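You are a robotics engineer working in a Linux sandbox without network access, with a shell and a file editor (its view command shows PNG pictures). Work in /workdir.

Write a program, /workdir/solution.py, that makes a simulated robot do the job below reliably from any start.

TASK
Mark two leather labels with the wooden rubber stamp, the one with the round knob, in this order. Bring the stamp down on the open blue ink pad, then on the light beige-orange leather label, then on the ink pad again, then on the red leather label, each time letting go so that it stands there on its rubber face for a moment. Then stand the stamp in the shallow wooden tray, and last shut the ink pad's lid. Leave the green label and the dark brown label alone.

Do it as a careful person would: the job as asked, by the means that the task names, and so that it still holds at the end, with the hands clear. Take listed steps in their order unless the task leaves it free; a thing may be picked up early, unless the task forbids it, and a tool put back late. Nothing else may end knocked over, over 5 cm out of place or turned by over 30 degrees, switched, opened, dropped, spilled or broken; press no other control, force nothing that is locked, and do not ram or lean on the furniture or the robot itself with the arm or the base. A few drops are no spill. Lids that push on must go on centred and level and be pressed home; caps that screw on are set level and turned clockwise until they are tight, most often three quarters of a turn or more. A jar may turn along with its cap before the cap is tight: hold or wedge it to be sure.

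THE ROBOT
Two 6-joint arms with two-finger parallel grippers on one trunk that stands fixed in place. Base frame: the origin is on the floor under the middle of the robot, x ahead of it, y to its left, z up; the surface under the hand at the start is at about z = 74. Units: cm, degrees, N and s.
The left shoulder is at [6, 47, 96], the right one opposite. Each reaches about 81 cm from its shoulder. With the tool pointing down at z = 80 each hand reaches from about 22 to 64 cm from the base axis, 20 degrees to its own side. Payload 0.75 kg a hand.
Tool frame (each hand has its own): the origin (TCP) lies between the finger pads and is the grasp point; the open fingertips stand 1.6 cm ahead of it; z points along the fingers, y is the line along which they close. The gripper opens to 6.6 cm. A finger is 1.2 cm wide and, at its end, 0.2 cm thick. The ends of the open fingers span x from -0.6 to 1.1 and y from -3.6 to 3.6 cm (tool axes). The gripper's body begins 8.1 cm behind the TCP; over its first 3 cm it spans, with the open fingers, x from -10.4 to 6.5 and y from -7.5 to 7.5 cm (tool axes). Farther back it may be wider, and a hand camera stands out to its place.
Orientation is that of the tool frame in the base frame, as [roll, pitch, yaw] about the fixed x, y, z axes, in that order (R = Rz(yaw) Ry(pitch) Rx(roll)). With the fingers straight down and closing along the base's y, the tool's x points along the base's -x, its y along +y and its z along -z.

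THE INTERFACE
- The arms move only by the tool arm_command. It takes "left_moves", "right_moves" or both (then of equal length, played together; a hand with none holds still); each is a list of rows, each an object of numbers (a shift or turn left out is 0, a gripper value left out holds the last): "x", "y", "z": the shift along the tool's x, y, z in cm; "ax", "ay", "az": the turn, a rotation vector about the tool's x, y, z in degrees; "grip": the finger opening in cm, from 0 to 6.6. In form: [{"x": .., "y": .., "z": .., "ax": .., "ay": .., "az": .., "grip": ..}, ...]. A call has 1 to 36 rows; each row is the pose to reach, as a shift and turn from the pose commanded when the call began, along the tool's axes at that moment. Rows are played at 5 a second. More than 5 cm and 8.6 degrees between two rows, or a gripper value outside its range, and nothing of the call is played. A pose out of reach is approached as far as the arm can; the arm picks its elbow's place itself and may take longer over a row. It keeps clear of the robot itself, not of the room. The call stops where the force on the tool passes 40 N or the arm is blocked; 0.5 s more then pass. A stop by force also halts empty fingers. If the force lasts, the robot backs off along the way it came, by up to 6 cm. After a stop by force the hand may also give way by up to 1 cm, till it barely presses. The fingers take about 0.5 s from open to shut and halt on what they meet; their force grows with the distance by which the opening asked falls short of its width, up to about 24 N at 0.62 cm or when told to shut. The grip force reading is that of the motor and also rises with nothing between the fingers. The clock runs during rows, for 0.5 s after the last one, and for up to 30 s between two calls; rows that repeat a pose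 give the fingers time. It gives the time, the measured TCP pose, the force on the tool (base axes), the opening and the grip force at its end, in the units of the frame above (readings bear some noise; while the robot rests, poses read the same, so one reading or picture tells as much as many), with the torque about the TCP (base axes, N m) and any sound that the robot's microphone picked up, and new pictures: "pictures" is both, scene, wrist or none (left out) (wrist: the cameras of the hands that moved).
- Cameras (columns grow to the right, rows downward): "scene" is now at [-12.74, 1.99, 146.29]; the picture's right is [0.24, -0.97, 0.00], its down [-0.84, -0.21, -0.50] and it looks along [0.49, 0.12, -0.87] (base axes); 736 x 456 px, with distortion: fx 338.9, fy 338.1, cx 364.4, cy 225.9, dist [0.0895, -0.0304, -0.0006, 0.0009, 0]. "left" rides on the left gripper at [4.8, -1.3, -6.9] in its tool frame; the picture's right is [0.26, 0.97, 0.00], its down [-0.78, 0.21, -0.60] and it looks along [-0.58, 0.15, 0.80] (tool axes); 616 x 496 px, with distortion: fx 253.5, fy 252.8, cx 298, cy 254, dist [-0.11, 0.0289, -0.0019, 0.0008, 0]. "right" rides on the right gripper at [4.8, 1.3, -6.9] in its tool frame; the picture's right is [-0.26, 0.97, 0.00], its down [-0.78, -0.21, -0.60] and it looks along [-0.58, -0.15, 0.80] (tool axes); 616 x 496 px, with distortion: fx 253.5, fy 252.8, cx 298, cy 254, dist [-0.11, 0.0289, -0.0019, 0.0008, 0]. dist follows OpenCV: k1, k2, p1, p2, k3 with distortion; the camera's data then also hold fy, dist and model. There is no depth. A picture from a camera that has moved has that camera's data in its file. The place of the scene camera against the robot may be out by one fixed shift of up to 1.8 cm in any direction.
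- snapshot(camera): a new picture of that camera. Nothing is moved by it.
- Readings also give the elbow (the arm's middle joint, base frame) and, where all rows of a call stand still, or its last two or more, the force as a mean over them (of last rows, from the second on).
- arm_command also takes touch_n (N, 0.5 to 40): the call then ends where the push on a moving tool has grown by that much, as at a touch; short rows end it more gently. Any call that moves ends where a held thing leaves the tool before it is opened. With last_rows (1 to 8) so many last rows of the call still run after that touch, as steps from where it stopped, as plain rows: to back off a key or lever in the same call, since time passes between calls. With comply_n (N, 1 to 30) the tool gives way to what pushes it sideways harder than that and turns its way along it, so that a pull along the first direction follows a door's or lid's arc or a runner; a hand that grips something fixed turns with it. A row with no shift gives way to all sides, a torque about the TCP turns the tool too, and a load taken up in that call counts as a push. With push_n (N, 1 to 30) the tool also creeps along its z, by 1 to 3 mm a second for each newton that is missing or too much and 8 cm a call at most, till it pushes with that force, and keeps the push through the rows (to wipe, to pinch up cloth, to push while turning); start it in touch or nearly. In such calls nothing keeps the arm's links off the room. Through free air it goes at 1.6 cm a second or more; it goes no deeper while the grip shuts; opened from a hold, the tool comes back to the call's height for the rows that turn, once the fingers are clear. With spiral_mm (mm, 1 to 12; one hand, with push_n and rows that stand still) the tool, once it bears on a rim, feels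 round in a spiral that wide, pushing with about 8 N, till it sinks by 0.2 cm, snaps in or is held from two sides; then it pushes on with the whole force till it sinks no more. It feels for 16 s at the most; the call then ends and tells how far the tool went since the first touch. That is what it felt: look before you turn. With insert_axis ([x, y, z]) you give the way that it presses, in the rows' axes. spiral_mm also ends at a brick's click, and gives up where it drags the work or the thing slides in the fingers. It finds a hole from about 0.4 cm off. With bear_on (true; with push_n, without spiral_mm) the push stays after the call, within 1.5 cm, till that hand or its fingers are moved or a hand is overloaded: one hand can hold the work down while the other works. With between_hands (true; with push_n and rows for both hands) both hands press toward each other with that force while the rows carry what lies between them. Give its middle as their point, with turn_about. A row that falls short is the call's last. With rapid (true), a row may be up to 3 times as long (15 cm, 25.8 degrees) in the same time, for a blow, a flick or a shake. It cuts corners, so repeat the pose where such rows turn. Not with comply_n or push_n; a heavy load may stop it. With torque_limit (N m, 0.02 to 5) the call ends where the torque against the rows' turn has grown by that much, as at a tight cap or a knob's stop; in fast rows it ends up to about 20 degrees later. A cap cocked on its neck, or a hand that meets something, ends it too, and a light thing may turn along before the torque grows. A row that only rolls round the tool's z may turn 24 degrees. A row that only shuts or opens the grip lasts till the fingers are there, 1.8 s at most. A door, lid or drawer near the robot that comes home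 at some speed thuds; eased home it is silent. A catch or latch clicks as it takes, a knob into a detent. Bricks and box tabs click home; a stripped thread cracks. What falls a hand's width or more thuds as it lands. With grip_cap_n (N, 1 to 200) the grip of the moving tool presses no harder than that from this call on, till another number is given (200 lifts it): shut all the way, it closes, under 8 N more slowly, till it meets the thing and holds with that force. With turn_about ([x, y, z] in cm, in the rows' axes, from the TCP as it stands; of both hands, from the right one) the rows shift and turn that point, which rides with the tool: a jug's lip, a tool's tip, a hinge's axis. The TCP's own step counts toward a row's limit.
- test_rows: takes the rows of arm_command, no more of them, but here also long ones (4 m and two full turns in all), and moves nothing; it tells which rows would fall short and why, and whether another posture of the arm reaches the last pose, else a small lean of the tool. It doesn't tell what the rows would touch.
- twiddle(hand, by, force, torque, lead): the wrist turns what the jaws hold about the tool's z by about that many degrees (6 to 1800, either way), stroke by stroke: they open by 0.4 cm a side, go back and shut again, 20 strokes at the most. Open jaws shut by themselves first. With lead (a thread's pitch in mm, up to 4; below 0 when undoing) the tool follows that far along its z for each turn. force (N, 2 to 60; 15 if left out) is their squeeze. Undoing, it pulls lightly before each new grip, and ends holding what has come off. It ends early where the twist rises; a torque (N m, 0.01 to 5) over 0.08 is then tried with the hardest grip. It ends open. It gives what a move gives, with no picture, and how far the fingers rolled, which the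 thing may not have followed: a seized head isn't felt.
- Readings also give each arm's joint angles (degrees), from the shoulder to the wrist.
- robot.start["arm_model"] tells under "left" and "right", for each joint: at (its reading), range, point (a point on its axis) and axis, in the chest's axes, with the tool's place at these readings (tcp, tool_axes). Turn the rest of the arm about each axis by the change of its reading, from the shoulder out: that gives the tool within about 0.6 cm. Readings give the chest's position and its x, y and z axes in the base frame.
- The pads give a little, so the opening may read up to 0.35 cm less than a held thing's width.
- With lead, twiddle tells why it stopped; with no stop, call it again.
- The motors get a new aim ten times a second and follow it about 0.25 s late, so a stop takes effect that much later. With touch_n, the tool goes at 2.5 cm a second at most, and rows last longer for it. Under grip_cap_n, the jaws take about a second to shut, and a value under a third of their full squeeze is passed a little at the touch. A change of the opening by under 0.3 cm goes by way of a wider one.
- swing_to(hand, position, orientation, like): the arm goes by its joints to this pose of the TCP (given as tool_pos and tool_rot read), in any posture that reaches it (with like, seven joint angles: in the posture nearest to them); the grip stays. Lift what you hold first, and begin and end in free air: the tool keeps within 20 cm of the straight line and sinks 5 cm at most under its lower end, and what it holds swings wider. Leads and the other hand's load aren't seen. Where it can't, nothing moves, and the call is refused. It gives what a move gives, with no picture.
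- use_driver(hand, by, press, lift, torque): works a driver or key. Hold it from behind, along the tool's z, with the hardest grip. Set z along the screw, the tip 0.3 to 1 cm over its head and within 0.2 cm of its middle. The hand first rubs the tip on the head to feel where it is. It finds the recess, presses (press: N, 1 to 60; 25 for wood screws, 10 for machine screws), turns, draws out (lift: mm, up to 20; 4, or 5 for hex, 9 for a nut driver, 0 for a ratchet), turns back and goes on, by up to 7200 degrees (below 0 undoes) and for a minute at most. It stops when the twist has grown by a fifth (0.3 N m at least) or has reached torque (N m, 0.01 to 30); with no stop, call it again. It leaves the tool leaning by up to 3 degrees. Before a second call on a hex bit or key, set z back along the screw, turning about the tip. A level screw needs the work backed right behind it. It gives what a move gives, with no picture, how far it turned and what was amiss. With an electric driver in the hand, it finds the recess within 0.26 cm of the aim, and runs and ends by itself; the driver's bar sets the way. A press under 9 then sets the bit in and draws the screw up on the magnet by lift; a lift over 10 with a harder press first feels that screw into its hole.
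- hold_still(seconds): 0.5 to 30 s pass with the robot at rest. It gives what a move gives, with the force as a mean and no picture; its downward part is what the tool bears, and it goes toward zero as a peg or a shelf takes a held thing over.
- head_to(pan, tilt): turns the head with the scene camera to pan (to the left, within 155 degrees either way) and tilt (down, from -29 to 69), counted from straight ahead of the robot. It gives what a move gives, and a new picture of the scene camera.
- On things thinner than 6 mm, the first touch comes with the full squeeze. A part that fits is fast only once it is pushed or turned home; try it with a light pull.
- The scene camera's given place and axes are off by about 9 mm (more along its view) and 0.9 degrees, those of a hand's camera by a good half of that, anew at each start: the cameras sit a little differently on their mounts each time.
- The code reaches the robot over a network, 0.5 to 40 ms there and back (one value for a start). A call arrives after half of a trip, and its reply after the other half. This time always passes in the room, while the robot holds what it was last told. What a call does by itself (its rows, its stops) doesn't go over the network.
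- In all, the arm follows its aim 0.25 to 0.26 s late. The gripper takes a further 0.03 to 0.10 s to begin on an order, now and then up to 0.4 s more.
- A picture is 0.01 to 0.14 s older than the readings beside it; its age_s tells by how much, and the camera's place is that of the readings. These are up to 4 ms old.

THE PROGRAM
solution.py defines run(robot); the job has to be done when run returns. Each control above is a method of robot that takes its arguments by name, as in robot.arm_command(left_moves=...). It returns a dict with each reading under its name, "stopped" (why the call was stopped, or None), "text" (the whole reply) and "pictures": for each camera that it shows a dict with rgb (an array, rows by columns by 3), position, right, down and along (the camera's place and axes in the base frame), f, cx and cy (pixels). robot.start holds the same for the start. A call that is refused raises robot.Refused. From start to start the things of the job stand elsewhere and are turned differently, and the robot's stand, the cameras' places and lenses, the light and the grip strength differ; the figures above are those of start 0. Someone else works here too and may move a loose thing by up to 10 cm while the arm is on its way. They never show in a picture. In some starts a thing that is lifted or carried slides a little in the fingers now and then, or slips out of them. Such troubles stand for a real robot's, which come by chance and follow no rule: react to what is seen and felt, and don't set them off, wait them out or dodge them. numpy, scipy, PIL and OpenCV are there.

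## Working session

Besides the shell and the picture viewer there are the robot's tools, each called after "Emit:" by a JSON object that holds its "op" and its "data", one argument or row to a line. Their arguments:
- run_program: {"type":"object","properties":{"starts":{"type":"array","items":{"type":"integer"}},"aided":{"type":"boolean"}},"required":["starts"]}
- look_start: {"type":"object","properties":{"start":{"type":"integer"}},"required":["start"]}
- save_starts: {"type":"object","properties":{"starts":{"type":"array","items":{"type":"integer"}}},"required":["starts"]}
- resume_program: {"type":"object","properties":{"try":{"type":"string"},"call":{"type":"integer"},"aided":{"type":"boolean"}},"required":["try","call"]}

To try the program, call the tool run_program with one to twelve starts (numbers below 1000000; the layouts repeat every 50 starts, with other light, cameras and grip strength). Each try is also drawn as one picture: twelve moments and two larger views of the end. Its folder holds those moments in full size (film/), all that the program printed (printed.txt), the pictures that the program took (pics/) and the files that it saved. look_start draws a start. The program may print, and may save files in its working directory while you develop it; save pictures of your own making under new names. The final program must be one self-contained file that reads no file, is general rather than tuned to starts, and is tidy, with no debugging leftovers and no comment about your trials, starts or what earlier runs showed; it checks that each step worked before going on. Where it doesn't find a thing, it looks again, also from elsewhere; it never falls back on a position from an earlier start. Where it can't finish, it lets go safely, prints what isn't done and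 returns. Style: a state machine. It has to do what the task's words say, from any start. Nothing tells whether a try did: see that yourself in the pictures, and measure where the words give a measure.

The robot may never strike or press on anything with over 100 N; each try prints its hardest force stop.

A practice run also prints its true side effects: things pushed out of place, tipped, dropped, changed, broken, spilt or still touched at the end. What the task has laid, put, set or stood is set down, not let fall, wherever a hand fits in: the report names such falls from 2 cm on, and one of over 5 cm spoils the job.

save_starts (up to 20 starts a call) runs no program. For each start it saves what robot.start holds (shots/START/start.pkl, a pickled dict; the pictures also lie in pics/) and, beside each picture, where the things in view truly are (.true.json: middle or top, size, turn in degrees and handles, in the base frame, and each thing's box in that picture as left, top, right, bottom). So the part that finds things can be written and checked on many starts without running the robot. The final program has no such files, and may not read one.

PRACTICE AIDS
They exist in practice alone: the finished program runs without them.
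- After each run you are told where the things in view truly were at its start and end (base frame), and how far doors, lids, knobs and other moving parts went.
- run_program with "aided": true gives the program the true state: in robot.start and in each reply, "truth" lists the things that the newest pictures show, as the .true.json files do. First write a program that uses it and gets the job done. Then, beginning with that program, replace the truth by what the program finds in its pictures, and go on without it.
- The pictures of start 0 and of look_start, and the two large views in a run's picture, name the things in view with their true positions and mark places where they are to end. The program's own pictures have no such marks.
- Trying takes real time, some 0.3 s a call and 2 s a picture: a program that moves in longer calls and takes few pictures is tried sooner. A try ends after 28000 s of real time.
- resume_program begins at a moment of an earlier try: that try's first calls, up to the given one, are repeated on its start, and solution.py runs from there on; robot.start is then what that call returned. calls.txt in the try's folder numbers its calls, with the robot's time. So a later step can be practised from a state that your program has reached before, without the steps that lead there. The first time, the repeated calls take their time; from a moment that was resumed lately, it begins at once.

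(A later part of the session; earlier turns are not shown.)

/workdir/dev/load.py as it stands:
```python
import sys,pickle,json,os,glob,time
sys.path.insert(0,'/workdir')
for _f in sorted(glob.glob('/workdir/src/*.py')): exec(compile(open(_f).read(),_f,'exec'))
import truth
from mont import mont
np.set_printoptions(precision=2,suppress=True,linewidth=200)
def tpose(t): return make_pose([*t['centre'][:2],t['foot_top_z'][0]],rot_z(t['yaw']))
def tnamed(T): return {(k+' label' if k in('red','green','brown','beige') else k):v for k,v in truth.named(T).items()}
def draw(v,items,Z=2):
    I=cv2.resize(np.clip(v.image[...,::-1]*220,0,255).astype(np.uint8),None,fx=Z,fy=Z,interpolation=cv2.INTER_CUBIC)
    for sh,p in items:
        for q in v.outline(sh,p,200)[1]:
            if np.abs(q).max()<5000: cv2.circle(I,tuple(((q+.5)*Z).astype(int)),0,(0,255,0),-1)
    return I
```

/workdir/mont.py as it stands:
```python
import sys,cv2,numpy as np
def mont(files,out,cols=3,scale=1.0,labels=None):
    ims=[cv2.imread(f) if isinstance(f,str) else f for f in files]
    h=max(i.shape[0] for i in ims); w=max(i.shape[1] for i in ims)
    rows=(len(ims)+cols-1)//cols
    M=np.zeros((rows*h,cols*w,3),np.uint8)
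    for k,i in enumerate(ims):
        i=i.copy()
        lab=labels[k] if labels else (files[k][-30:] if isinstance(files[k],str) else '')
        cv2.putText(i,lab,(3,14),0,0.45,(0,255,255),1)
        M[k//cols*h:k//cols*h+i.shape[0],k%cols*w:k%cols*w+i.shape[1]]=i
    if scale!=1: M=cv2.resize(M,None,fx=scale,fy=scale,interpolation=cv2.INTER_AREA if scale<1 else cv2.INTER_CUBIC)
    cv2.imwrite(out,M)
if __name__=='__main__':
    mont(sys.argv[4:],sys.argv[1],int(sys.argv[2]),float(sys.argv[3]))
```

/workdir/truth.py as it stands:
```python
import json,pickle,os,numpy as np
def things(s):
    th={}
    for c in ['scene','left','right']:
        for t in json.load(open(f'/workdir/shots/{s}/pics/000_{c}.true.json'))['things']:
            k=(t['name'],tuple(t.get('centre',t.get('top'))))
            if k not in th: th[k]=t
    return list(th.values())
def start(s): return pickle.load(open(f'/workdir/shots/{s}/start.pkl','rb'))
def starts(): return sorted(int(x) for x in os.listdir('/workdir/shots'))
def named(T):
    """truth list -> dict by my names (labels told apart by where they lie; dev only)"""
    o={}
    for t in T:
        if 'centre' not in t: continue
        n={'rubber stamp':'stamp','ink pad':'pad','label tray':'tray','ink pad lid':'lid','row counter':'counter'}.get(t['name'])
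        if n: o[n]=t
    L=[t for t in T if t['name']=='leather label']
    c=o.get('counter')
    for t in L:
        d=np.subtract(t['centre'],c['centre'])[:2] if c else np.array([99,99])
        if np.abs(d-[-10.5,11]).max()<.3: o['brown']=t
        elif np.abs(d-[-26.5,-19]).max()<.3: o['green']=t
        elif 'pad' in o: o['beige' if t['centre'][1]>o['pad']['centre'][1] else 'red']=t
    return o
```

Emit:
{"op": "run_program", "data": {
  "starts": [38,39,40,41,42,43]
}}

```text
start 38: the program ran to its end; ended at 230 s after 172 calls; force stops 0; side effects: none; picture: runs/031_start38/film.png
truly, at the start (base frame, cm): rubber stamp middle [47.1, -10.8, 77.9], turned -128.0 degrees; ink pad middle [41.5, 6.2, 74.6], turned -90.0 degrees; leather label middle [51.1, 19.3, 74.2], turned -3.0 degrees; leather label middle [52.8, -22.6, 74.2], turned -3.0 degrees; label tray top [39.0, 24.5, 74.5], turned 128.0 degrees; ink pad lid middle [47.2, 6.2, 78.7], turned to 115.0 degrees (shut 0.0, open 115.0); label tray middle [39.0, 24.5, 74.7], turned 128.0 degrees; leather label middle [36.0, 4.5, 74.2], turned -90.0 degrees; leather label middle [52.0, 34.5, 74.2], turned -90.0 degrees; row counter clear key middle [60.6, 21.8, 76.0], slid to -0.0 (shut 0.0, open 0.2); row counter plus key middle [60.6, 24.8, 76.0], slid to -0.0 (shut 0.0, open 0.2); row counter middle [62.5, 23.5, 74.9], turned -90.0 degrees; pale yarn ball middle [64.0, 37.8, 78.0], turned -90.0 degrees; care card middle [61.5, -3.5, 74.0], turned -103.0 degrees; mobile phone middle [64.5, 11.0, 74.4], turned -73.0 degrees
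truly, at the end (base frame, cm): rubber stamp middle [39.5, 25.2, 78.4], turned -35.0 degrees; ink pad middle [41.5, 6.2, 74.6], turned -90.0 degrees; leather label middle [51.1, 19.3, 74.2], turned -2.0 degrees; leather label middle [52.8, -22.6, 74.2], turned -3.0 degrees; label tray top [39.0, 24.5, 74.5], turned 128.0 degrees; ink pad lid middle [41.3, 6.2, 75.5], turned to -0.0 degrees (shut 0.0, open 115.0); stitch chart middle [43.4, 58.2, 74.0], its own corners [[35.5, 65.5, 74.0], [35.6, 50.9, 74.0], [51.4, 51.0, 74.0], [51.3, 65.6, 74.0]], 100% lying open; label tray middle [39.0, 24.5, 74.7], turned 128.0 degrees; leather label middle [52.0, 34.5, 74.2], turned -90.0 degrees; crochet hook middle [44.5, 67.7, 75.4], turned -8.0 degrees; yarn ball middle [44.5, 72.0, 78.8], turned -90.0 degrees; stoneware plate middle [44.7, 72.1, 75.3], turned -90.0 degrees; pale yarn ball middle [64.0, 37.8, 78.0], turned -90.0 degrees; bead bowl middle [63.0, -44.0, 76.6], turned -90.0 degrees; mottled yarn ball middle [66.3, 46.6, 78.3], turned -90.0 degrees; yarn scale tare button middle [58.8, -66.4, 75.9], slid to -0.0 (shut 0.0, open 0.2)
truly, parts that move: ink pad lid turns from 0 (shut) to 115 (open) degrees: 115 at the start, -0 to 115 on the way, -0 at the end; row counter clear key slides from 0 (shut) to 2 (open) mm: -0 at the start, -0 to -0 on the way, -0 at the end; row counter plus key slides from 0 (shut) to 2 (open) mm: -0 at the start, -0 to -0 on the way, -0 at the end; yarn scale tare button slides from 0 (shut) to 2 (open) mm: -0 at the start, -0 to -0 on the way, -0 at the end
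The stamp stood on the pad.
The stamp stood on the beige label.
The stamp stood on the pad.
The stamp stood on the red label.
The stamp stood in the tray.
The ink pad's lid is shut.
The job is done.

start 39: the program ran to its end; ended at 236 s after 187 calls; force stops 0; side effects: none; picture: runs/031_start39/film.png
truly, at the start (base frame, cm): rubber stamp middle [25.1, -3.4, 77.9], turned -103.0 degrees; ink pad middle [37.9, 1.6, 74.6], turned -38.0 degrees; leather label middle [44.7, 27.4, 74.2], turned -125.0 degrees; leather label middle [36.2, -18.7, 74.2], turned -138.0 degrees; label tray top [29.7, 29.9, 74.5], turned 62.0 degrees; ink pad lid middle [41.4, 6.1, 78.7], turned to 115.0 degrees (shut 0.0, open 115.0); care card middle [52.1, 0.0, 74.0], turned -103.0 degrees; granny square middle [60.0, -18.0, 74.3], its own corners [[52.1, -15.0, 74.3], [57.0, -25.9, 74.3], [67.9, -21.0, 74.3], [63.0, -10.1, 74.3]], 100% lying open; leather label middle [26.6, 8.0, 74.2], turned -90.0 degrees; label tray middle [29.7, 29.9, 74.7], turned 62.0 degrees; bead bowl middle [58.0, -34.0, 76.6], turned -90.0 degrees; row counter clear key middle [51.2, 25.3, 76.0], slid to -0.0 (shut 0.0, open 0.2); row counter plus key middle [51.2, 28.3, 76.0], slid to -0.0 (shut 0.0, open 0.2); mobile phone middle [55.1, 14.5, 74.4], turned -73.0 degrees; row counter middle [53.1, 27.0, 74.9], turned -90.0 degrees; leather label middle [42.6, 38.0, 74.2], turned -90.0 degrees
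truly, at the end (base frame, cm): rubber stamp middle [28.8, 30.3, 78.4], turned 77.0 degrees; ink pad middle [37.9, 1.6, 74.6], turned -38.0 degrees; leather label middle [44.7, 27.4, 74.2], turned -125.0 degrees; leather label middle [36.2, -18.7, 74.2], turned -138.0 degrees; label tray top [29.7, 29.9, 74.5], turned 62.0 degrees; ink pad lid middle [37.8, 1.4, 75.5], turned to -0.0 degrees (shut 0.0, open 115.0); leather label middle [42.6, 38.0, 74.2], turned -90.0 degrees; label tray middle [29.7, 29.9, 74.7], turned 62.0 degrees; stitch chart middle [38.4, 68.2, 74.0], its own corners [[30.5, 75.5, 74.0], [30.6, 60.9, 74.0], [46.4, 61.0, 74.0], [46.3, 75.6, 74.0]], 100% lying open; yarn scale tare button middle [53.8, -56.4, 75.9], slid to -0.0 (shut 0.0, open 0.2); pale yarn ball middle [59.0, 47.8, 78.0], turned -90.0 degrees; row counter plus key middle [51.2, 28.3, 76.0], slid to -0.0 (shut 0.0, open 0.2); row counter clear key middle [51.2, 25.3, 76.0], slid to -0.0 (shut 0.0, open 0.2); bead bowl middle [58.0, -34.0, 76.6], turned -90.0 degrees; mottled yarn ball middle [61.3, 56.6, 78.3], turned -90.0 degrees; row counter middle [53.1, 27.0, 74.9], turned -90.0 degrees
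truly, parts that move: ink pad lid turns from 0 (shut) to 115 (open) degrees: 115 at the start, -0 to 115 on the way, -0 at the end; row counter clear key slides from 0 (shut) to 2 (open) mm: -0 at the start, -0 to -0 on the way, -0 at the end; row counter plus key slides from 0 (shut) to 2 (open) mm: -0 at the start, -0 to -0 on the way, -0 at the end; yarn scale tare button slides from 0 (shut) to 2 (open) mm: -0 at the start, -0 to -0 on the way, -0 at the end
The stamp stood on the pad.
The stamp stood on the beige label.
The stamp stood on the pad.
The stamp stood on the red label.
The stamp stood in the tray.
The ink pad's lid is shut.
The job is done.

start 40: the program ran to its end; ended at 207 s after 163 calls; force stops 0; side effects: none; picture: runs/031_start40/film.png
truly, at the start (base frame, cm): rubber stamp middle [33.4, -14.3, 77.9], turned -98.0 degrees; ink pad middle [44.0, 0.1, 74.6], turned -125.0 degrees; leather label middle [46.9, 23.8, 74.2], turned -93.0 degrees; leather label middle [39.4, -9.8, 74.2], turned 103.0 degrees; label tray top [38.2, 27.3, 74.5], turned -91.0 degrees; ink pad lid middle [48.6, -3.2, 78.7], turned to 115.0 degrees (shut 0.0, open 115.0); label tray middle [38.2, 27.3, 74.7], turned -91.0 degrees; leather label middle [31.4, 8.0, 74.2], turned -90.0 degrees; row counter clear key middle [56.0, 25.3, 76.0], slid to -0.0 (shut 0.0, open 0.2); row counter plus key middle [56.0, 28.3, 76.0], slid to -0.0 (shut 0.0, open 0.2); leather label middle [47.4, 38.0, 74.2], turned -90.0 degrees; row counter middle [57.9, 27.0, 74.9], turned -90.0 degrees; mobile phone middle [59.9, 14.5, 74.4], turned -73.0 degrees; care card middle [56.9, 0.0, 74.0], turned -103.0 degrees; granny square middle [65.0, -18.0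, 74.3], its own corners [[57.1, -15.0, 74.3], [62.0, -25.9, 74.3], [72.9, -21.1, 74.3], [68.0, -10.1, 74.3]], 100% lying open; crochet hook middle [74.9, 27.0, 82.4], turned 136.0 degrees
truly, at the end (base frame, cm): rubber stamp middle [38.1, 27.4, 78.4], turned -66.0 degrees; ink pad middle [44.0, 0.1, 74.6], turned -125.0 degrees; leather label middle [46.9, 23.8, 74.2], turned -93.0 degrees; leather label middle [39.4, -9.8, 74.2], turned 103.0 degrees; label tray top [38.2, 27.3, 74.5], turned -91.0 degrees; ink pad lid middle [43.8, 0.2, 75.5], turned to -0.0 degrees (shut 0.0, open 115.0); leather label middle [47.4, 38.0, 74.2], turned -90.0 degrees; label tray middle [38.2, 27.3, 74.7], turned -91.0 degrees; stitch chart middle [43.5, 68.2, 74.0], its own corners [[35.5, 75.5, 74.0], [35.6, 60.9, 74.0], [51.4, 61.0, 74.0], [51.3, 75.6, 74.0]], 100% lying open; row counter plus key middle [56.0, 28.3, 76.0], slid to -0.0 (shut 0.0, open 0.2); yarn scale tare button middle [58.8, -56.4, 75.9], slid to -0.0 (shut 0.0, open 0.2); pale yarn ball middle [64.0, 47.8, 78.0], turned -90.0 degrees; row counter clear key middle [56.0, 25.3, 76.0], slid to -0.0 (shut 0.0, open 0.2); row counter middle [57.9, 27.0, 74.9], turned -90.0 degrees; bead bowl middle [63.0, -34.0, 76.6], turned -90.0 degrees; mottled yarn ball middle [66.4, 56.6, 78.3], turned -90.0 degrees
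truly, parts that move: ink pad lid turns from 0 (shut) to 115 (open) degrees: 115 at the start, -0 to 115 on the way, -0 at the end; row counter clear key slides from 0 (shut) to 2 (open) mm: -0 at the start, -0 to -0 on the way, -0 at the end; row counter plus key slides from 0 (shut) to 2 (open) mm: -0 at the start, -0 to -0 on the way, -0 at the end; yarn scale tare button slides from 0 (shut) to 2 (open) mm: -0 at the start, -0 to -0 on the way, -0 at the end
The stamp stood on the pad.
The stamp stood on the beige label.
The stamp stood on the pad.
The stamp stood on the red label.
The stamp stood in the tray.
The ink pad's lid is shut.
The job is done.

start 41: the program ran to its end; ended at 221 s after 171 calls; force stops 0; side effects: none; picture: runs/031_start41/film.png
truly, at the start (base frame, cm): rubber stamp middle [24.9, 1.9, 77.9], turned -65.0 degrees; ink pad middle [35.2, 8.0, 74.6], turned -110.0 degrees; leather label middle [40.8, 32.6, 74.2], turned 61.0 degrees; leather label middle [47.8, -17.0, 74.2], turned 2.0 degrees; label tray top [29.0, 26.0, 74.5], turned 5.0 degrees; ink pad lid middle [40.5, 6.0, 78.7], turned to 115.0 degrees (shut 0.0, open 115.0); label tray middle [29.0, 26.0, 74.7], turned 5.0 degrees; leather label middle [40.9, 38.0, 74.2], turned -90.0 degrees; leather label middle [24.9, 8.0, 74.2], turned -90.0 degrees; row counter plus key middle [49.5, 28.3, 76.0], slid to -0.0 (shut 0.0, open 0.2); row counter clear key middle [49.5, 25.3, 76.0], slid to -0.0 (shut 0.0, open 0.2); row counter middle [51.4, 27.0, 74.9], turned -90.0 degrees; care card middle [50.4, 0.0, 74.0], turned -103.0 degrees; mobile phone middle [53.4, 14.5, 74.4], turned -73.0 degrees; pale yarn ball middle [59.0, 47.8, 78.0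], turned -90.0 degrees; crochet hook middle [68.4, 27.0, 82.4], turned 136.0 degrees
truly, at the end (base frame, cm): rubber stamp middle [29.1, 24.9, 78.4], turned -164.0 degrees; ink pad middle [35.2, 8.0, 74.6], turned -110.0 degrees; leather label middle [40.8, 32.6, 74.2], turned 61.0 degrees; leather label middle [47.8, -17.0, 74.2], turned 3.0 degrees; label tray top [29.0, 26.0, 74.5], turned 5.0 degrees; ink pad lid middle [35.0, 8.1, 75.5], turned to -0.0 degrees (shut 0.0, open 115.0); leather label middle [40.9, 38.0, 74.2], turned -90.0 degrees; label tray middle [29.0, 26.0, 74.7], turned 5.0 degrees; yarn scale tare button middle [53.8, -56.4, 75.9], slid to -0.0 (shut 0.0, open 0.2); row counter plus key middle [49.5, 28.3, 76.0], slid to -0.0 (shut 0.0, open 0.2); pale yarn ball middle [59.0, 47.8, 78.0], turned -90.0 degrees; stitch chart middle [38.4, 68.2, 74.0], its own corners [[30.5, 75.5, 74.0], [30.6, 60.9, 74.0], [46.4, 61.0, 74.0], [46.3, 75.6, 74.0]], 100% lying open; row counter clear key middle [49.5, 25.3, 76.0], slid to -0.0 (shut 0.0, open 0.2); row counter middle [51.4, 27.0, 74.9], turned -90.0 degrees; bead bowl middle [58.0, -34.0, 76.6], turned -90.0 degrees; mottled yarn ball middle [61.3, 56.6, 78.3], turned -90.0 degrees
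truly, parts that move: ink pad lid turns from 0 (shut) to 115 (open) degrees: 115 at the start, -0 to 115 on the way, -0 at the end; row counter plus key slides from 0 (shut) to 2 (open) mm: -0 at the start, -0 to -0 on the way, -0 at the end; row counter clear key slides from 0 (shut) to 2 (open) mm: -0 at the start, -0 to -0 on the way, -0 at the end; yarn scale tare button slides from 0 (shut) to 2 (open) mm: -0 at the start, -0 to -0 on the way, -0 at the end
The stamp stood on the pad.
The stamp stood on the beige label.
The stamp stood on the pad.
The stamp stood on the red label.
The stamp stood in the tray.
The ink pad's lid is shut.
The job is done.

start 42: the program ran to its end; ended at 207 s after 170 calls; force stops 0; side effects: none; picture: runs/031_start42/film.png
truly, at the start (base frame, cm): rubber stamp middle [41.5, -24.2, 77.9], turned -146.0 degrees; ink pad middle [40.4, 1.4, 74.6], turned 3.0 degrees; leather label middle [47.4, 17.9, 74.2], turned -17.0 degrees; leather label middle [44.5, -11.9, 74.2], turned 82.0 degrees; label tray top [32.1, 17.8, 74.5], turned 93.0 degrees; ink pad lid middle [40.1, 7.1, 78.7], turned to 115.0 degrees (shut 0.0, open 115.0); label tray middle [32.1, 17.8, 74.7], turned 93.0 degrees; leather label middle [29.8, -2.0, 74.2], turned -90.0 degrees; care card middle [55.3, -10.0, 74.0], turned -103.0 degrees; leather label middle [45.8, 28.0, 74.2], turned -90.0 degrees; row counter clear key middle [54.4, 15.3, 76.0], slid to -0.0 (shut 0.0, open 0.2); row counter plus key middle [54.4, 18.3, 76.0], slid to -0.0 (shut 0.0, open 0.2); row counter middle [56.3, 17.0, 74.9], turned -90.0 degrees; granny square middle [65.0, -28.0, 74.3], its own corners [[57.1, -25.0, 74.3], [62.0, -35.9,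 74.3], [72.9, -31.1, 74.3], [68.0, -20.1, 74.3]], 100% lying open; mobile phone middle [58.3, 4.5, 74.4], turned -73.0 degrees; bead bowl middle [63.0, -44.0, 76.6], turned -90.0 degrees
truly, at the end (base frame, cm): rubber stamp middle [32.4, 17.5, 78.4], turned 93.0 degrees; ink pad middle [40.4, 1.4, 74.6], turned 3.0 degrees; leather label middle [47.4, 17.9, 74.2], turned -17.0 degrees; leather label middle [44.5, -11.9, 74.2], turned 82.0 degrees; label tray top [32.1, 17.8, 74.5], turned 93.0 degrees; ink pad lid middle [40.4, 1.2, 75.5], turned to -0.0 degrees (shut 0.0, open 115.0); stitch chart middle [43.5, 58.2, 74.0], its own corners [[35.5, 65.5, 74.0], [35.6, 50.9, 74.0], [51.4, 51.0, 74.0], [51.3, 65.6, 74.0]], 100% lying open; leather label middle [45.8, 28.0, 74.2], turned -90.0 degrees; crochet hook middle [44.5, 67.7, 75.4], turned -8.0 degrees; yarn ball middle [44.5, 71.9, 78.8], turned -90.0 degrees; label tray middle [32.1, 17.8, 74.7], turned 93.0 degrees; stoneware plate middle [44.7, 72.1, 75.3], turned -90.0 degrees; bead bowl middle [63.0, -44.0, 76.6], turned -90.0 degrees; pale yarn ball middle [64.0, 37.8, 78.0], turned -90.0 degrees; mottled yarn ball middle [66.4, 46.6, 78.3], turned -90.0 degrees; yarn scale tare button middle [58.8, -66.4, 75.9], slid to -0.0 (shut 0.0, open 0.2)
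truly, parts that move: ink pad lid turns from 0 (shut) to 115 (open) degrees: 115 at the start, -0 to 115 on the way, -0 at the end; row counter clear key slides from 0 (shut) to 2 (open) mm: -0 at the start, -0 to -0 on the way, -0 at the end; row counter plus key slides from 0 (shut) to 2 (open) mm: -0 at the start, -0 to -0 on the way, -0 at the end; yarn scale tare button slides from 0 (shut) to 2 (open) mm: -0 at the start, -0 to -0 on the way, -0 at the end
The stamp stood on the pad.
The stamp stood on the beige label.
The stamp stood on the pad.
The stamp stood on the red label.
The stamp stood in the tray.
The ink pad's lid is shut.
The job is done.

start 43: the program ran to its end; ended at 74 s after 37 calls; force stops 0; side effects: none; picture: runs/031_start43/film.png
truly, at the start (base frame, cm): rubber stamp middle [32.8, -9.5, 77.9], turned 170.0 degrees; ink pad middle [34.1, 8.6, 74.6], turned -112.0 degrees; leather label middle [38.1, 31.9, 74.2], turned 111.0 degrees; leather label middle [40.0, -17.3, 74.2], turned -164.0 degrees; ink pad lid middle [39.4, 6.5, 78.7], turned to 115.0 degrees (shut 0.0, open 115.0); care card middle [46.5, 0.0, 74.0], turned -103.0 degrees; row counter plus key middle [45.6, 28.3, 76.0], slid to -0.0 (shut 0.0, open 0.2); row counter clear key middle [45.6, 25.3, 76.0], slid to -0.0 (shut 0.0, open 0.2); leather label middle [37.0, 38.0, 74.2], turned -90.0 degrees; row counter middle [47.5, 27.0, 74.9], turned -90.0 degrees; pale yarn ball middle [54.0, 47.8, 78.0], turned -90.0 degrees; crochet hook middle [65.0, 30.5, 82.5], turned 9.0 degrees; crochet hook middle [64.5, 27.0, 82.4], turned 136.0 degrees; granny square middle [55.0, -18.0, 74.3], its own corners [[47.1, -15.0, 74.3], [52.0,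 -25.9, 74.3], [62.9, -21.1, 74.3], [58.0, -10.1, 74.3]], 100% lying open; mobile phone middle [49.5, 14.5, 74.4], turned -73.0 degrees; pale yarn ball middle [63.4, 45.0, 78.0], turned -90.0 degrees
truly, at the end (base frame, cm): rubber stamp middle [32.8, -9.5, 77.9], turned 170.0 degrees; ink pad middle [34.1, 8.6, 74.6], turned -112.0 degrees; leather label middle [38.1, 31.9, 74.2], turned 111.0 degrees; leather label middle [40.0, -17.3, 74.2], turned -164.0 degrees; label tray top [21.8, 28.5, 74.5], turned -89.0 degrees; ink pad lid middle [39.4, 6.5, 78.7], turned to 115.0 degrees (shut 0.0, open 115.0); leather label middle [37.0, 38.0, 74.2], turned -90.0 degrees; pale yarn ball middle [54.0, 47.8, 78.0], turned -90.0 degrees; yarn scale tare button middle [48.8, -56.4, 75.9], slid to -0.0 (shut 0.0, open 0.2); row counter plus key middle [45.6, 28.3, 76.0], slid to -0.0 (shut 0.0, open 0.2); label tray middle [21.8, 28.5, 74.7], turned -89.0 degrees; mottled yarn ball middle [56.4, 56.6, 78.3], turned -90.0 degrees; row counter clear key middle [45.6, 25.3, 76.0], slid to -0.0 (shut 0.0, open 0.2); bead bowl middle [53.0, -34.0, 76.6], turned -90.0 degrees; stitch chart middle [33.5, 68.2, 74.0], its own corners [[25.5, 75.5, 74.0], [25.6, 60.9, 74.0], [41.4, 61.0, 74.0], [41.3, 75.6, 74.0]], 100% lying open; row counter middle [47.5, 27.0, 74.9], turned -90.0 degrees
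truly, parts that move: ink pad lid turns from 0 (shut) to 115 (open) degrees: 115 at the start, 115 to 115 on the way, 115 at the end; row counter plus key slides from 0 (shut) to 2 (open) mm: -0 at the start, -0 to -0 on the way, -0 at the end; row counter clear key slides from 0 (shut) to 2 (open) mm: -0 at the start, -0 to -0 on the way, -0 at the end; yarn scale tare button slides from 0 (shut) to 2 (open) mm: -0 at the start, -0 to -0 on the way, -0 at the end
The tray was not found.
Not done: standing the stamp on the pad, standing the stamp on the beige label, standing the stamp on the pad, standing the stamp on the red label, standing the stamp in the tray, seeing the ink pad's lid shut
```

View /workdir/runs/031_start43/film.png

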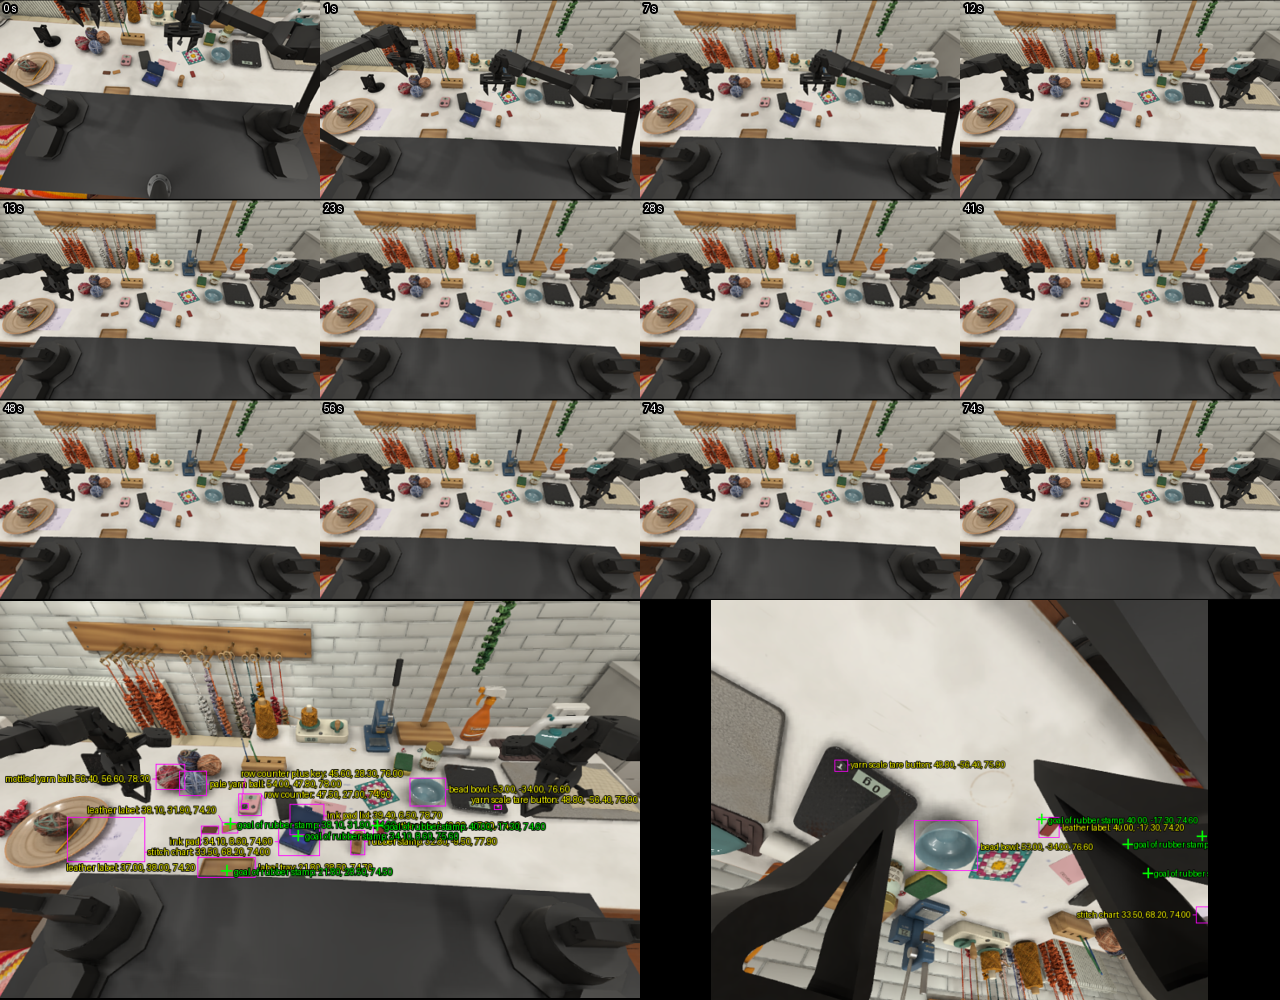

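```bash
cd /workdir && ls runs/031_start43 runs/031_start43/pics; cat runs/031_start43/calls.txt | cut -c1-150; cat dev/wrap.py; cat dev/replay.py; cat lk.py
```

```text
runs/031_start43:
calls.txt
film
film.png
pics
printed.txt
solution.py

runs/031_start43/pics:
000_left.json
000_left.png
000_right.json
000_right.png
000_scene.json
000_scene.png
001_scene.json
001_scene.png
002_scene.json
002_scene.png
003_left.json
003_left.png
004_right.json
004_right.png
008_scene.json
008_scene.png
009_right.json
009_right.png
010_scene.json
010_scene.png
012_right.json
012_right.png
014_scene.json
014_scene.png
016_left.json
016_left.png
020_right.json
020_right.png
024_left.json
024_left.png
028_right.json
028_right.png
032_left.json
032_left.png
036_right.json
036_right.png
040_left.json
040_left.png
044_right.json
044_right.png
1 1.2 s head_to
2 1.2 s snapshot
3 3.9 s snapshot
4 4.4 s snapshot
5 7.4 s arm_command
6 11.7 s arm_command
7 11.7 s snapshot
8 12.3 s snapshot
9 12.5 s snapshot
10 14.8 s arm_command
11 14.8 s snapshot
12 17.0 s arm_command
13 17.0 s snapshot
14 19.9 s arm_command
15 19.9 s snapshot
16 22.9 s arm_command
17 25.4 s arm_command
18 25.4 s snapshot
19 28.1 s arm_command
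20 31.2 s arm_command
21 31.2 s snapshot
22 34.7 s arm_command
23 37.8 s arm_command
24 37.8 s snapshot
25 41.0 s arm_command
26 44.5 s arm_command
27 44.5 s snapshot
28 48.3 s arm_command
29 51.8 s arm_command
30 51.8 s snapshot
31 55.7 s arm_command
32 60.1 s arm_command
33 60.1 s snapshot
34 65.0 s arm_command
35 69.3 s arm_command
36 69.3 s snapshot
37 74.0 s arm_command


# ---- development logging (not part of the final program) ----
import pickle, traceback, copy as _cp, time as _time
np.set_printoptions(precision=2, suppress=True, linewidth=220)
_LOG = []; _LOOKS = []; _T = open('trace.txt', 'w')
def _p(*a): print(*a, file=_T, flush=True)
_call = Link.call
def _call2(self, control, **kw):
    r = _call(self, control, **kw); _LOG.append((control, kw, r))
    for l in r['text'].split('\n'):
        if 'heard' in l or 'reach' in l: _p('     !!', len(_LOG), l[:300])
    if r.get('stopped'): _p('     !! stopped', len(_LOG), r['stopped'])
    return r
Link.call = _call2
_look = World.look
def _look2(self, camera, wanted=()):
    before = _cp.deepcopy(dict(filter=(self.filter.state, self.filter.covariance), known=self.known, lid_angle=self.lid_angle, stamp=self.stamp))
    self._notes = []
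    seen = _look(self, camera, wanted); r = _LOG[-1][2]; v = self.views[camera]
    rd = {k: x for k, x in self.link.readings.items() if k not in ('pictures', 'truth')}
    _LOOKS.append(dict(call=len(_LOG), camera=camera, wanted=set(wanted), before=before, holder=self.holder and self.holder.side, picture=r['pictures'][camera], readings=rd, truth=r.get('truth'), seen=seen, pose=v.pose, error=self.filter.value(camera), poses={n: self.pose(n) for n in self.known}))
    line = f"  look {len(_LOOKS)-1} c{len(_LOG)} {camera} {' '.join(self._notes)} err {self.filter.value(camera)[-6:].round(1)}"
    if 'stamp' in seen and camera != 'scene':
        h = inv(self.arms[camera].pose) @ self.pose('stamp'); line += f" knob {apply(h, KNOB)} lean {lean(self.pose('stamp')[:3,2]):.1f} z {self.pose('stamp')[2,3]:.2f}"
    st = [t for t in r.get('truth') or [] if t['name'] == 'rubber stamp']
    if st and 'stamp' in self.known: line += f" | true {st[0]['centre']} tilt {st[0]['tilt']} d {apply(self.pose('stamp'), KNOB) - st[0]['handles'][0]}"
    _p(line)
    I = np.clip(v.image[..., ::-1] * 220, 0, 255).astype(np.uint8).copy()
    for n in self.known:
        for q in v.outline(self.shape(n), self.pose(n), 200)[1]:
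            if np.abs(q).max() < 5000: cv2.circle(I, tuple(np.round(q).astype(int)), 0, (0, 255, 0) if n in seen else (255, 0, 255), -1)
    cv2.imwrite(f'look{len(_LOOKS)-1:02d}.jpg', I if camera == 'scene' else I[::-1, ::-1])
    return seen
World.look = _look2
def _note(fn, tag):
    def g(self, camera, name, *a, **k):
        m = fn(self, camera, name, *a, **k)
        if m.visible > .25 or tag: self._notes.append(f"{tag}{name[:2]}{m.visible*9.9:.0f}/{m.support*100:.0f}")
        return m
    return g
World._track = _note(World._track, ''); World._seek = _note(World._seek, 'S:')
def _state(name):
    fn = getattr(Job, name)
    def g(self):
        _p(f"{name.upper()} step {self.step} c{len(_LOG)} t{self.link.readings['time_s']} {self.arm.side} q {self.arm.joints.round(0)} w {self.arm.opening}")
        try: return fn(self)
        except Setback as e: _p('  SETBACK', e); raise
    setattr(Job, name, g)
for _s in State:
    if _s is not State.DONE: _state(_s.name.lower())
_follow = Arm.follow
def _follow2(self, path, in_touch=False):
    _follow(self, path, in_touch); d = difference(self.pose, self.forward(path[-1]))
    _p(f"    move c{len(_LOG)} {self.side} n{len(path)} to {origin(self.pose).round(1)} miss {d[:3]} {norm(d[3:]):.1f} dq {(self.joints - path[-1]).round(1)} F {self.link.readings[self.side + '_force']}")
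Arm.follow = _follow2
_on = Job._stamp_on
def _on2(self, name, **a):
    r = _on(self, name, **a)
    if 'stamp' in self.world.known:
        s = inv(self.world.pose(name)) @ self.world.pose('stamp'); line = f"  on {name} {r} {origin(s)} yaw {wrap(bearing(s[:,0]),180):.0f} lean {lean(s[:3,2]):.1f}"
        st = [t for t in _LOOKS[-1]['truth'] or [] if t['name'] == 'rubber stamp']
        if st:
            c = [t for l in _LOOKS[::-1] for t in l['truth'] if t['name'] in ('leather label', 'ink pad', 'label tray') and 'centre' in t and norm(np.subtract(t['centre'], st[0]['centre'])[:2]) < 4.5]
            if c: line += f" | TRUE {np.subtract(st[0]['centre'], c[0]['centre'])[:2]} foot {st[0]['foot_top_z'][0]} yaw {wrap(st[0]['yaw'] - c[0]['yaw'], 180)} tilt {st[0]['tilt']}"
        _p(line)
    return r
Job._stamp_on = _on2
def run(robot):
    t0 = _time.time()
    try: Job(robot).run()
    except Exception: print(traceback.format_exc()[-400:]); _p(traceback.format_exc())
    finally:
        print('looks', len(_LOOKS), 'calls', len(_LOG), 'real', round(_time.time() - t0))
        for l in _LOOKS: l['picture'] = dict(l['picture'], rgb=cv2.imencode('.png', l['picture']['rgb'])[1])
        pickle.dump(dict(looks=_LOOKS, calls=[(c, k, {a: b for a, b in r.items() if a != 'pictures'}) for c, k, r in _LOG]), open('log.pkl', 'wb'))
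_lower = Arm.lower
def _lower2(self, pose, **k):
    n = len(_LOG); _lower(self, pose, **k); P = np.array([r[self.side + '_tool_pos'] for _, _, r in _LOG[n:]])
    _p(f"    lower dz {(P[:,2]-P[0,2]).round(2)} Fz {[r[self.side + '_force'][2] for _, _, r in _LOG[n:]]} end {difference(self.pose, pose)[:3]}")
Arm.lower = _lower2
exec(open('/workdir/dev/load.py').read())
import copy as _cp
class Fake:
    Refused=KeyError
    def __init__(s,l): s.start=l['readings']; s.l=l
    def snapshot(s,camera): return {'pictures':{camera:dict(s.l['picture'],rgb=cv2.imdecode(s.l['picture']['rgb'],1))}}
_C={}
def log(run):
    if run not in _C: _C.clear(); _C[run]=pickle.load(open('/workdir/runs/%03d_start%d/log.pkl'%tuple(map(int,run.split('/'))),'rb'))
    return _C[run]
def restore(run,i):
    l=log(run)['looks'][i]; j=Job(Fake(l)); w=j.world; b=_cp.deepcopy(l['before'])
    w.filter.state,w.filter.covariance=b.pop('filter'); w.__dict__.update(b); w.holder=j.arms.get(l['holder'])
    for h in SIDES: j.arms[h].offsets=w.filter.value(h)[6:]
    w._sight_fingertips=lambda c:None
    return j,w,l
def _note(fn, tag):
    def g(self, camera, name, *a, **k):
        m = fn(self, camera, name, *a, **k); self.last=getattr(self,'last',{}); self.last[tag+name]=m
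        if m.visible > .25 or tag: self.notes=getattr(self,'notes','')+(f" {tag}{name[:2]}{m.visible*9.9:.0f}/{m.support*100:.0f}")
        return m
    return g
World._track = _note(World._track, ''); World._seek = _note(World._seek, 'S:')
def relook(run,i):
    j,w,l=restore(run,i); seen=w.look(l['camera'],l['wanted']); return j,w,l,seen
def cropat(I,v,p,r,Z,out=400):
    x,y=((v.project(p)+.5)*Z).astype(int); r=int(r*v.scale(p)*Z); I=cv2.copyMakeBorder(I,1500,1500,1500,1500,0)
    return cv2.resize(I[y+1500-r:y+1500+r,x+1500-r:x+1500+r],(out,out),interpolation=cv2.INTER_CUBIC)
import sys,glob
from mont import mont
# lk.py cols scale RUN/START:a-b ...
files=[];names=[]
for a in sys.argv[3:]:
    if ':' in a: r,a=a.split(':'); run='/workdir/runs/%03d_start%d'%tuple(map(int,r.split('/')))
    for i in range(int(a.split('-')[0]),int(a.split('-')[-1])+1): files.append(f'{run}/look{i:02d}.jpg'); names.append(f'{r}:{i}')
mont(files,'view/a.png',int(sys.argv[1]),float(sys.argv[2]),names)
```

```bash
cd /workdir && python -c "
from mont import mont
import glob
f=['runs/031_start43/pics/%s.png'%n for n in ['003_left','004_right','008_scene','016_left','024_left','032_left','040_left','036_right','044_right']]
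mont(f,'view/a.png',3,0.8,[x.split('/')[-1] for x in f])
"; cat dev/load.py; ls dev; cat runs/031_start43/pics/016_left.json
```

```text
import sys,pickle,json,os,glob,time
sys.path.insert(0,'/workdir')
for _f in sorted(glob.glob('/workdir/src/*.py')): exec(compile(open(_f).read(),_f,'exec'))
import truth
from mont import mont
np.set_printoptions(precision=2,suppress=True,linewidth=200)
def tpose(t): return make_pose([*t['centre'][:2],t['foot_top_z'][0]],rot_z(t['yaw']))
def tnamed(T): return {(k+' label' if k in('red','green','brown','beige') else k):v for k,v in truth.named(T).items()}
def draw(v,items,Z=2):
    I=cv2.resize(np.clip(v.image[...,::-1]*220,0,255).astype(np.uint8),None,fx=Z,fy=Z,interpolation=cv2.INTER_CUBIC)
    for sh,p in items:
        for q in v.outline(sh,p,200)[1]:
            if np.abs(q).max()<5000: cv2.circle(I,tuple(((q+.5)*Z).astype(int)),0,(0,255,0),-1)
    return I
arm1.py
base0.py
c_seek.py
ed.py
errmodel.py
fault.py
jointba.py
kin0.py
load.py
mkplaces.py
par.json
places.pkl
replay.py
rerun.py
s_false2.py
sg_10_0.pkl
sg_10_27.pkl
sg_10_33.pkl
sg_8_13.pkl
sg_9_1.pkl
sg_9_3.pkl
sg_9_4.pkl
shapeba.py
shapefit.py
shapes_par.py
sightings.py
stampba.py
stampviews.py
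t_blk.py
t_column.py
t_counter.py
t_crop.py
t_dev.py
t_drift.py
t_edge.py
t_false.py
t_false2.py
t_feas.py
t_first.py
t_gap.py
t_heldlean.py
t_lidmap.py
t_lidpush.py
t_lying.py
t_mark.py
t_moved.py
t_near.py
t_path.py
t_plan.py
t_radial.py
t_regrasp.py
t_relax.py
t_release.py
t_rise.py
t_route.py
t_same.py
t_seek.py
t_sing.py
t_tray.py
t_tray2.py
t_tray3.py
t_tray4.py
t_true.py
t_world.py
wrap.py
{"position": [25.98, 26.97, 103.78], "right": [0.2387, 0.971, 0.0072], "down": [0.7585, -0.1911, 0.6229], "along": [0.6064, -0.1432, -0.7822], "f": 253.5, "cx": 298.0, "cy": 254.0, "fy": 252.8, "dist": [-0.11, 0.0289, -0.0019, 0.0008, 0], "model": "radial", "age_s": 0.047}
```

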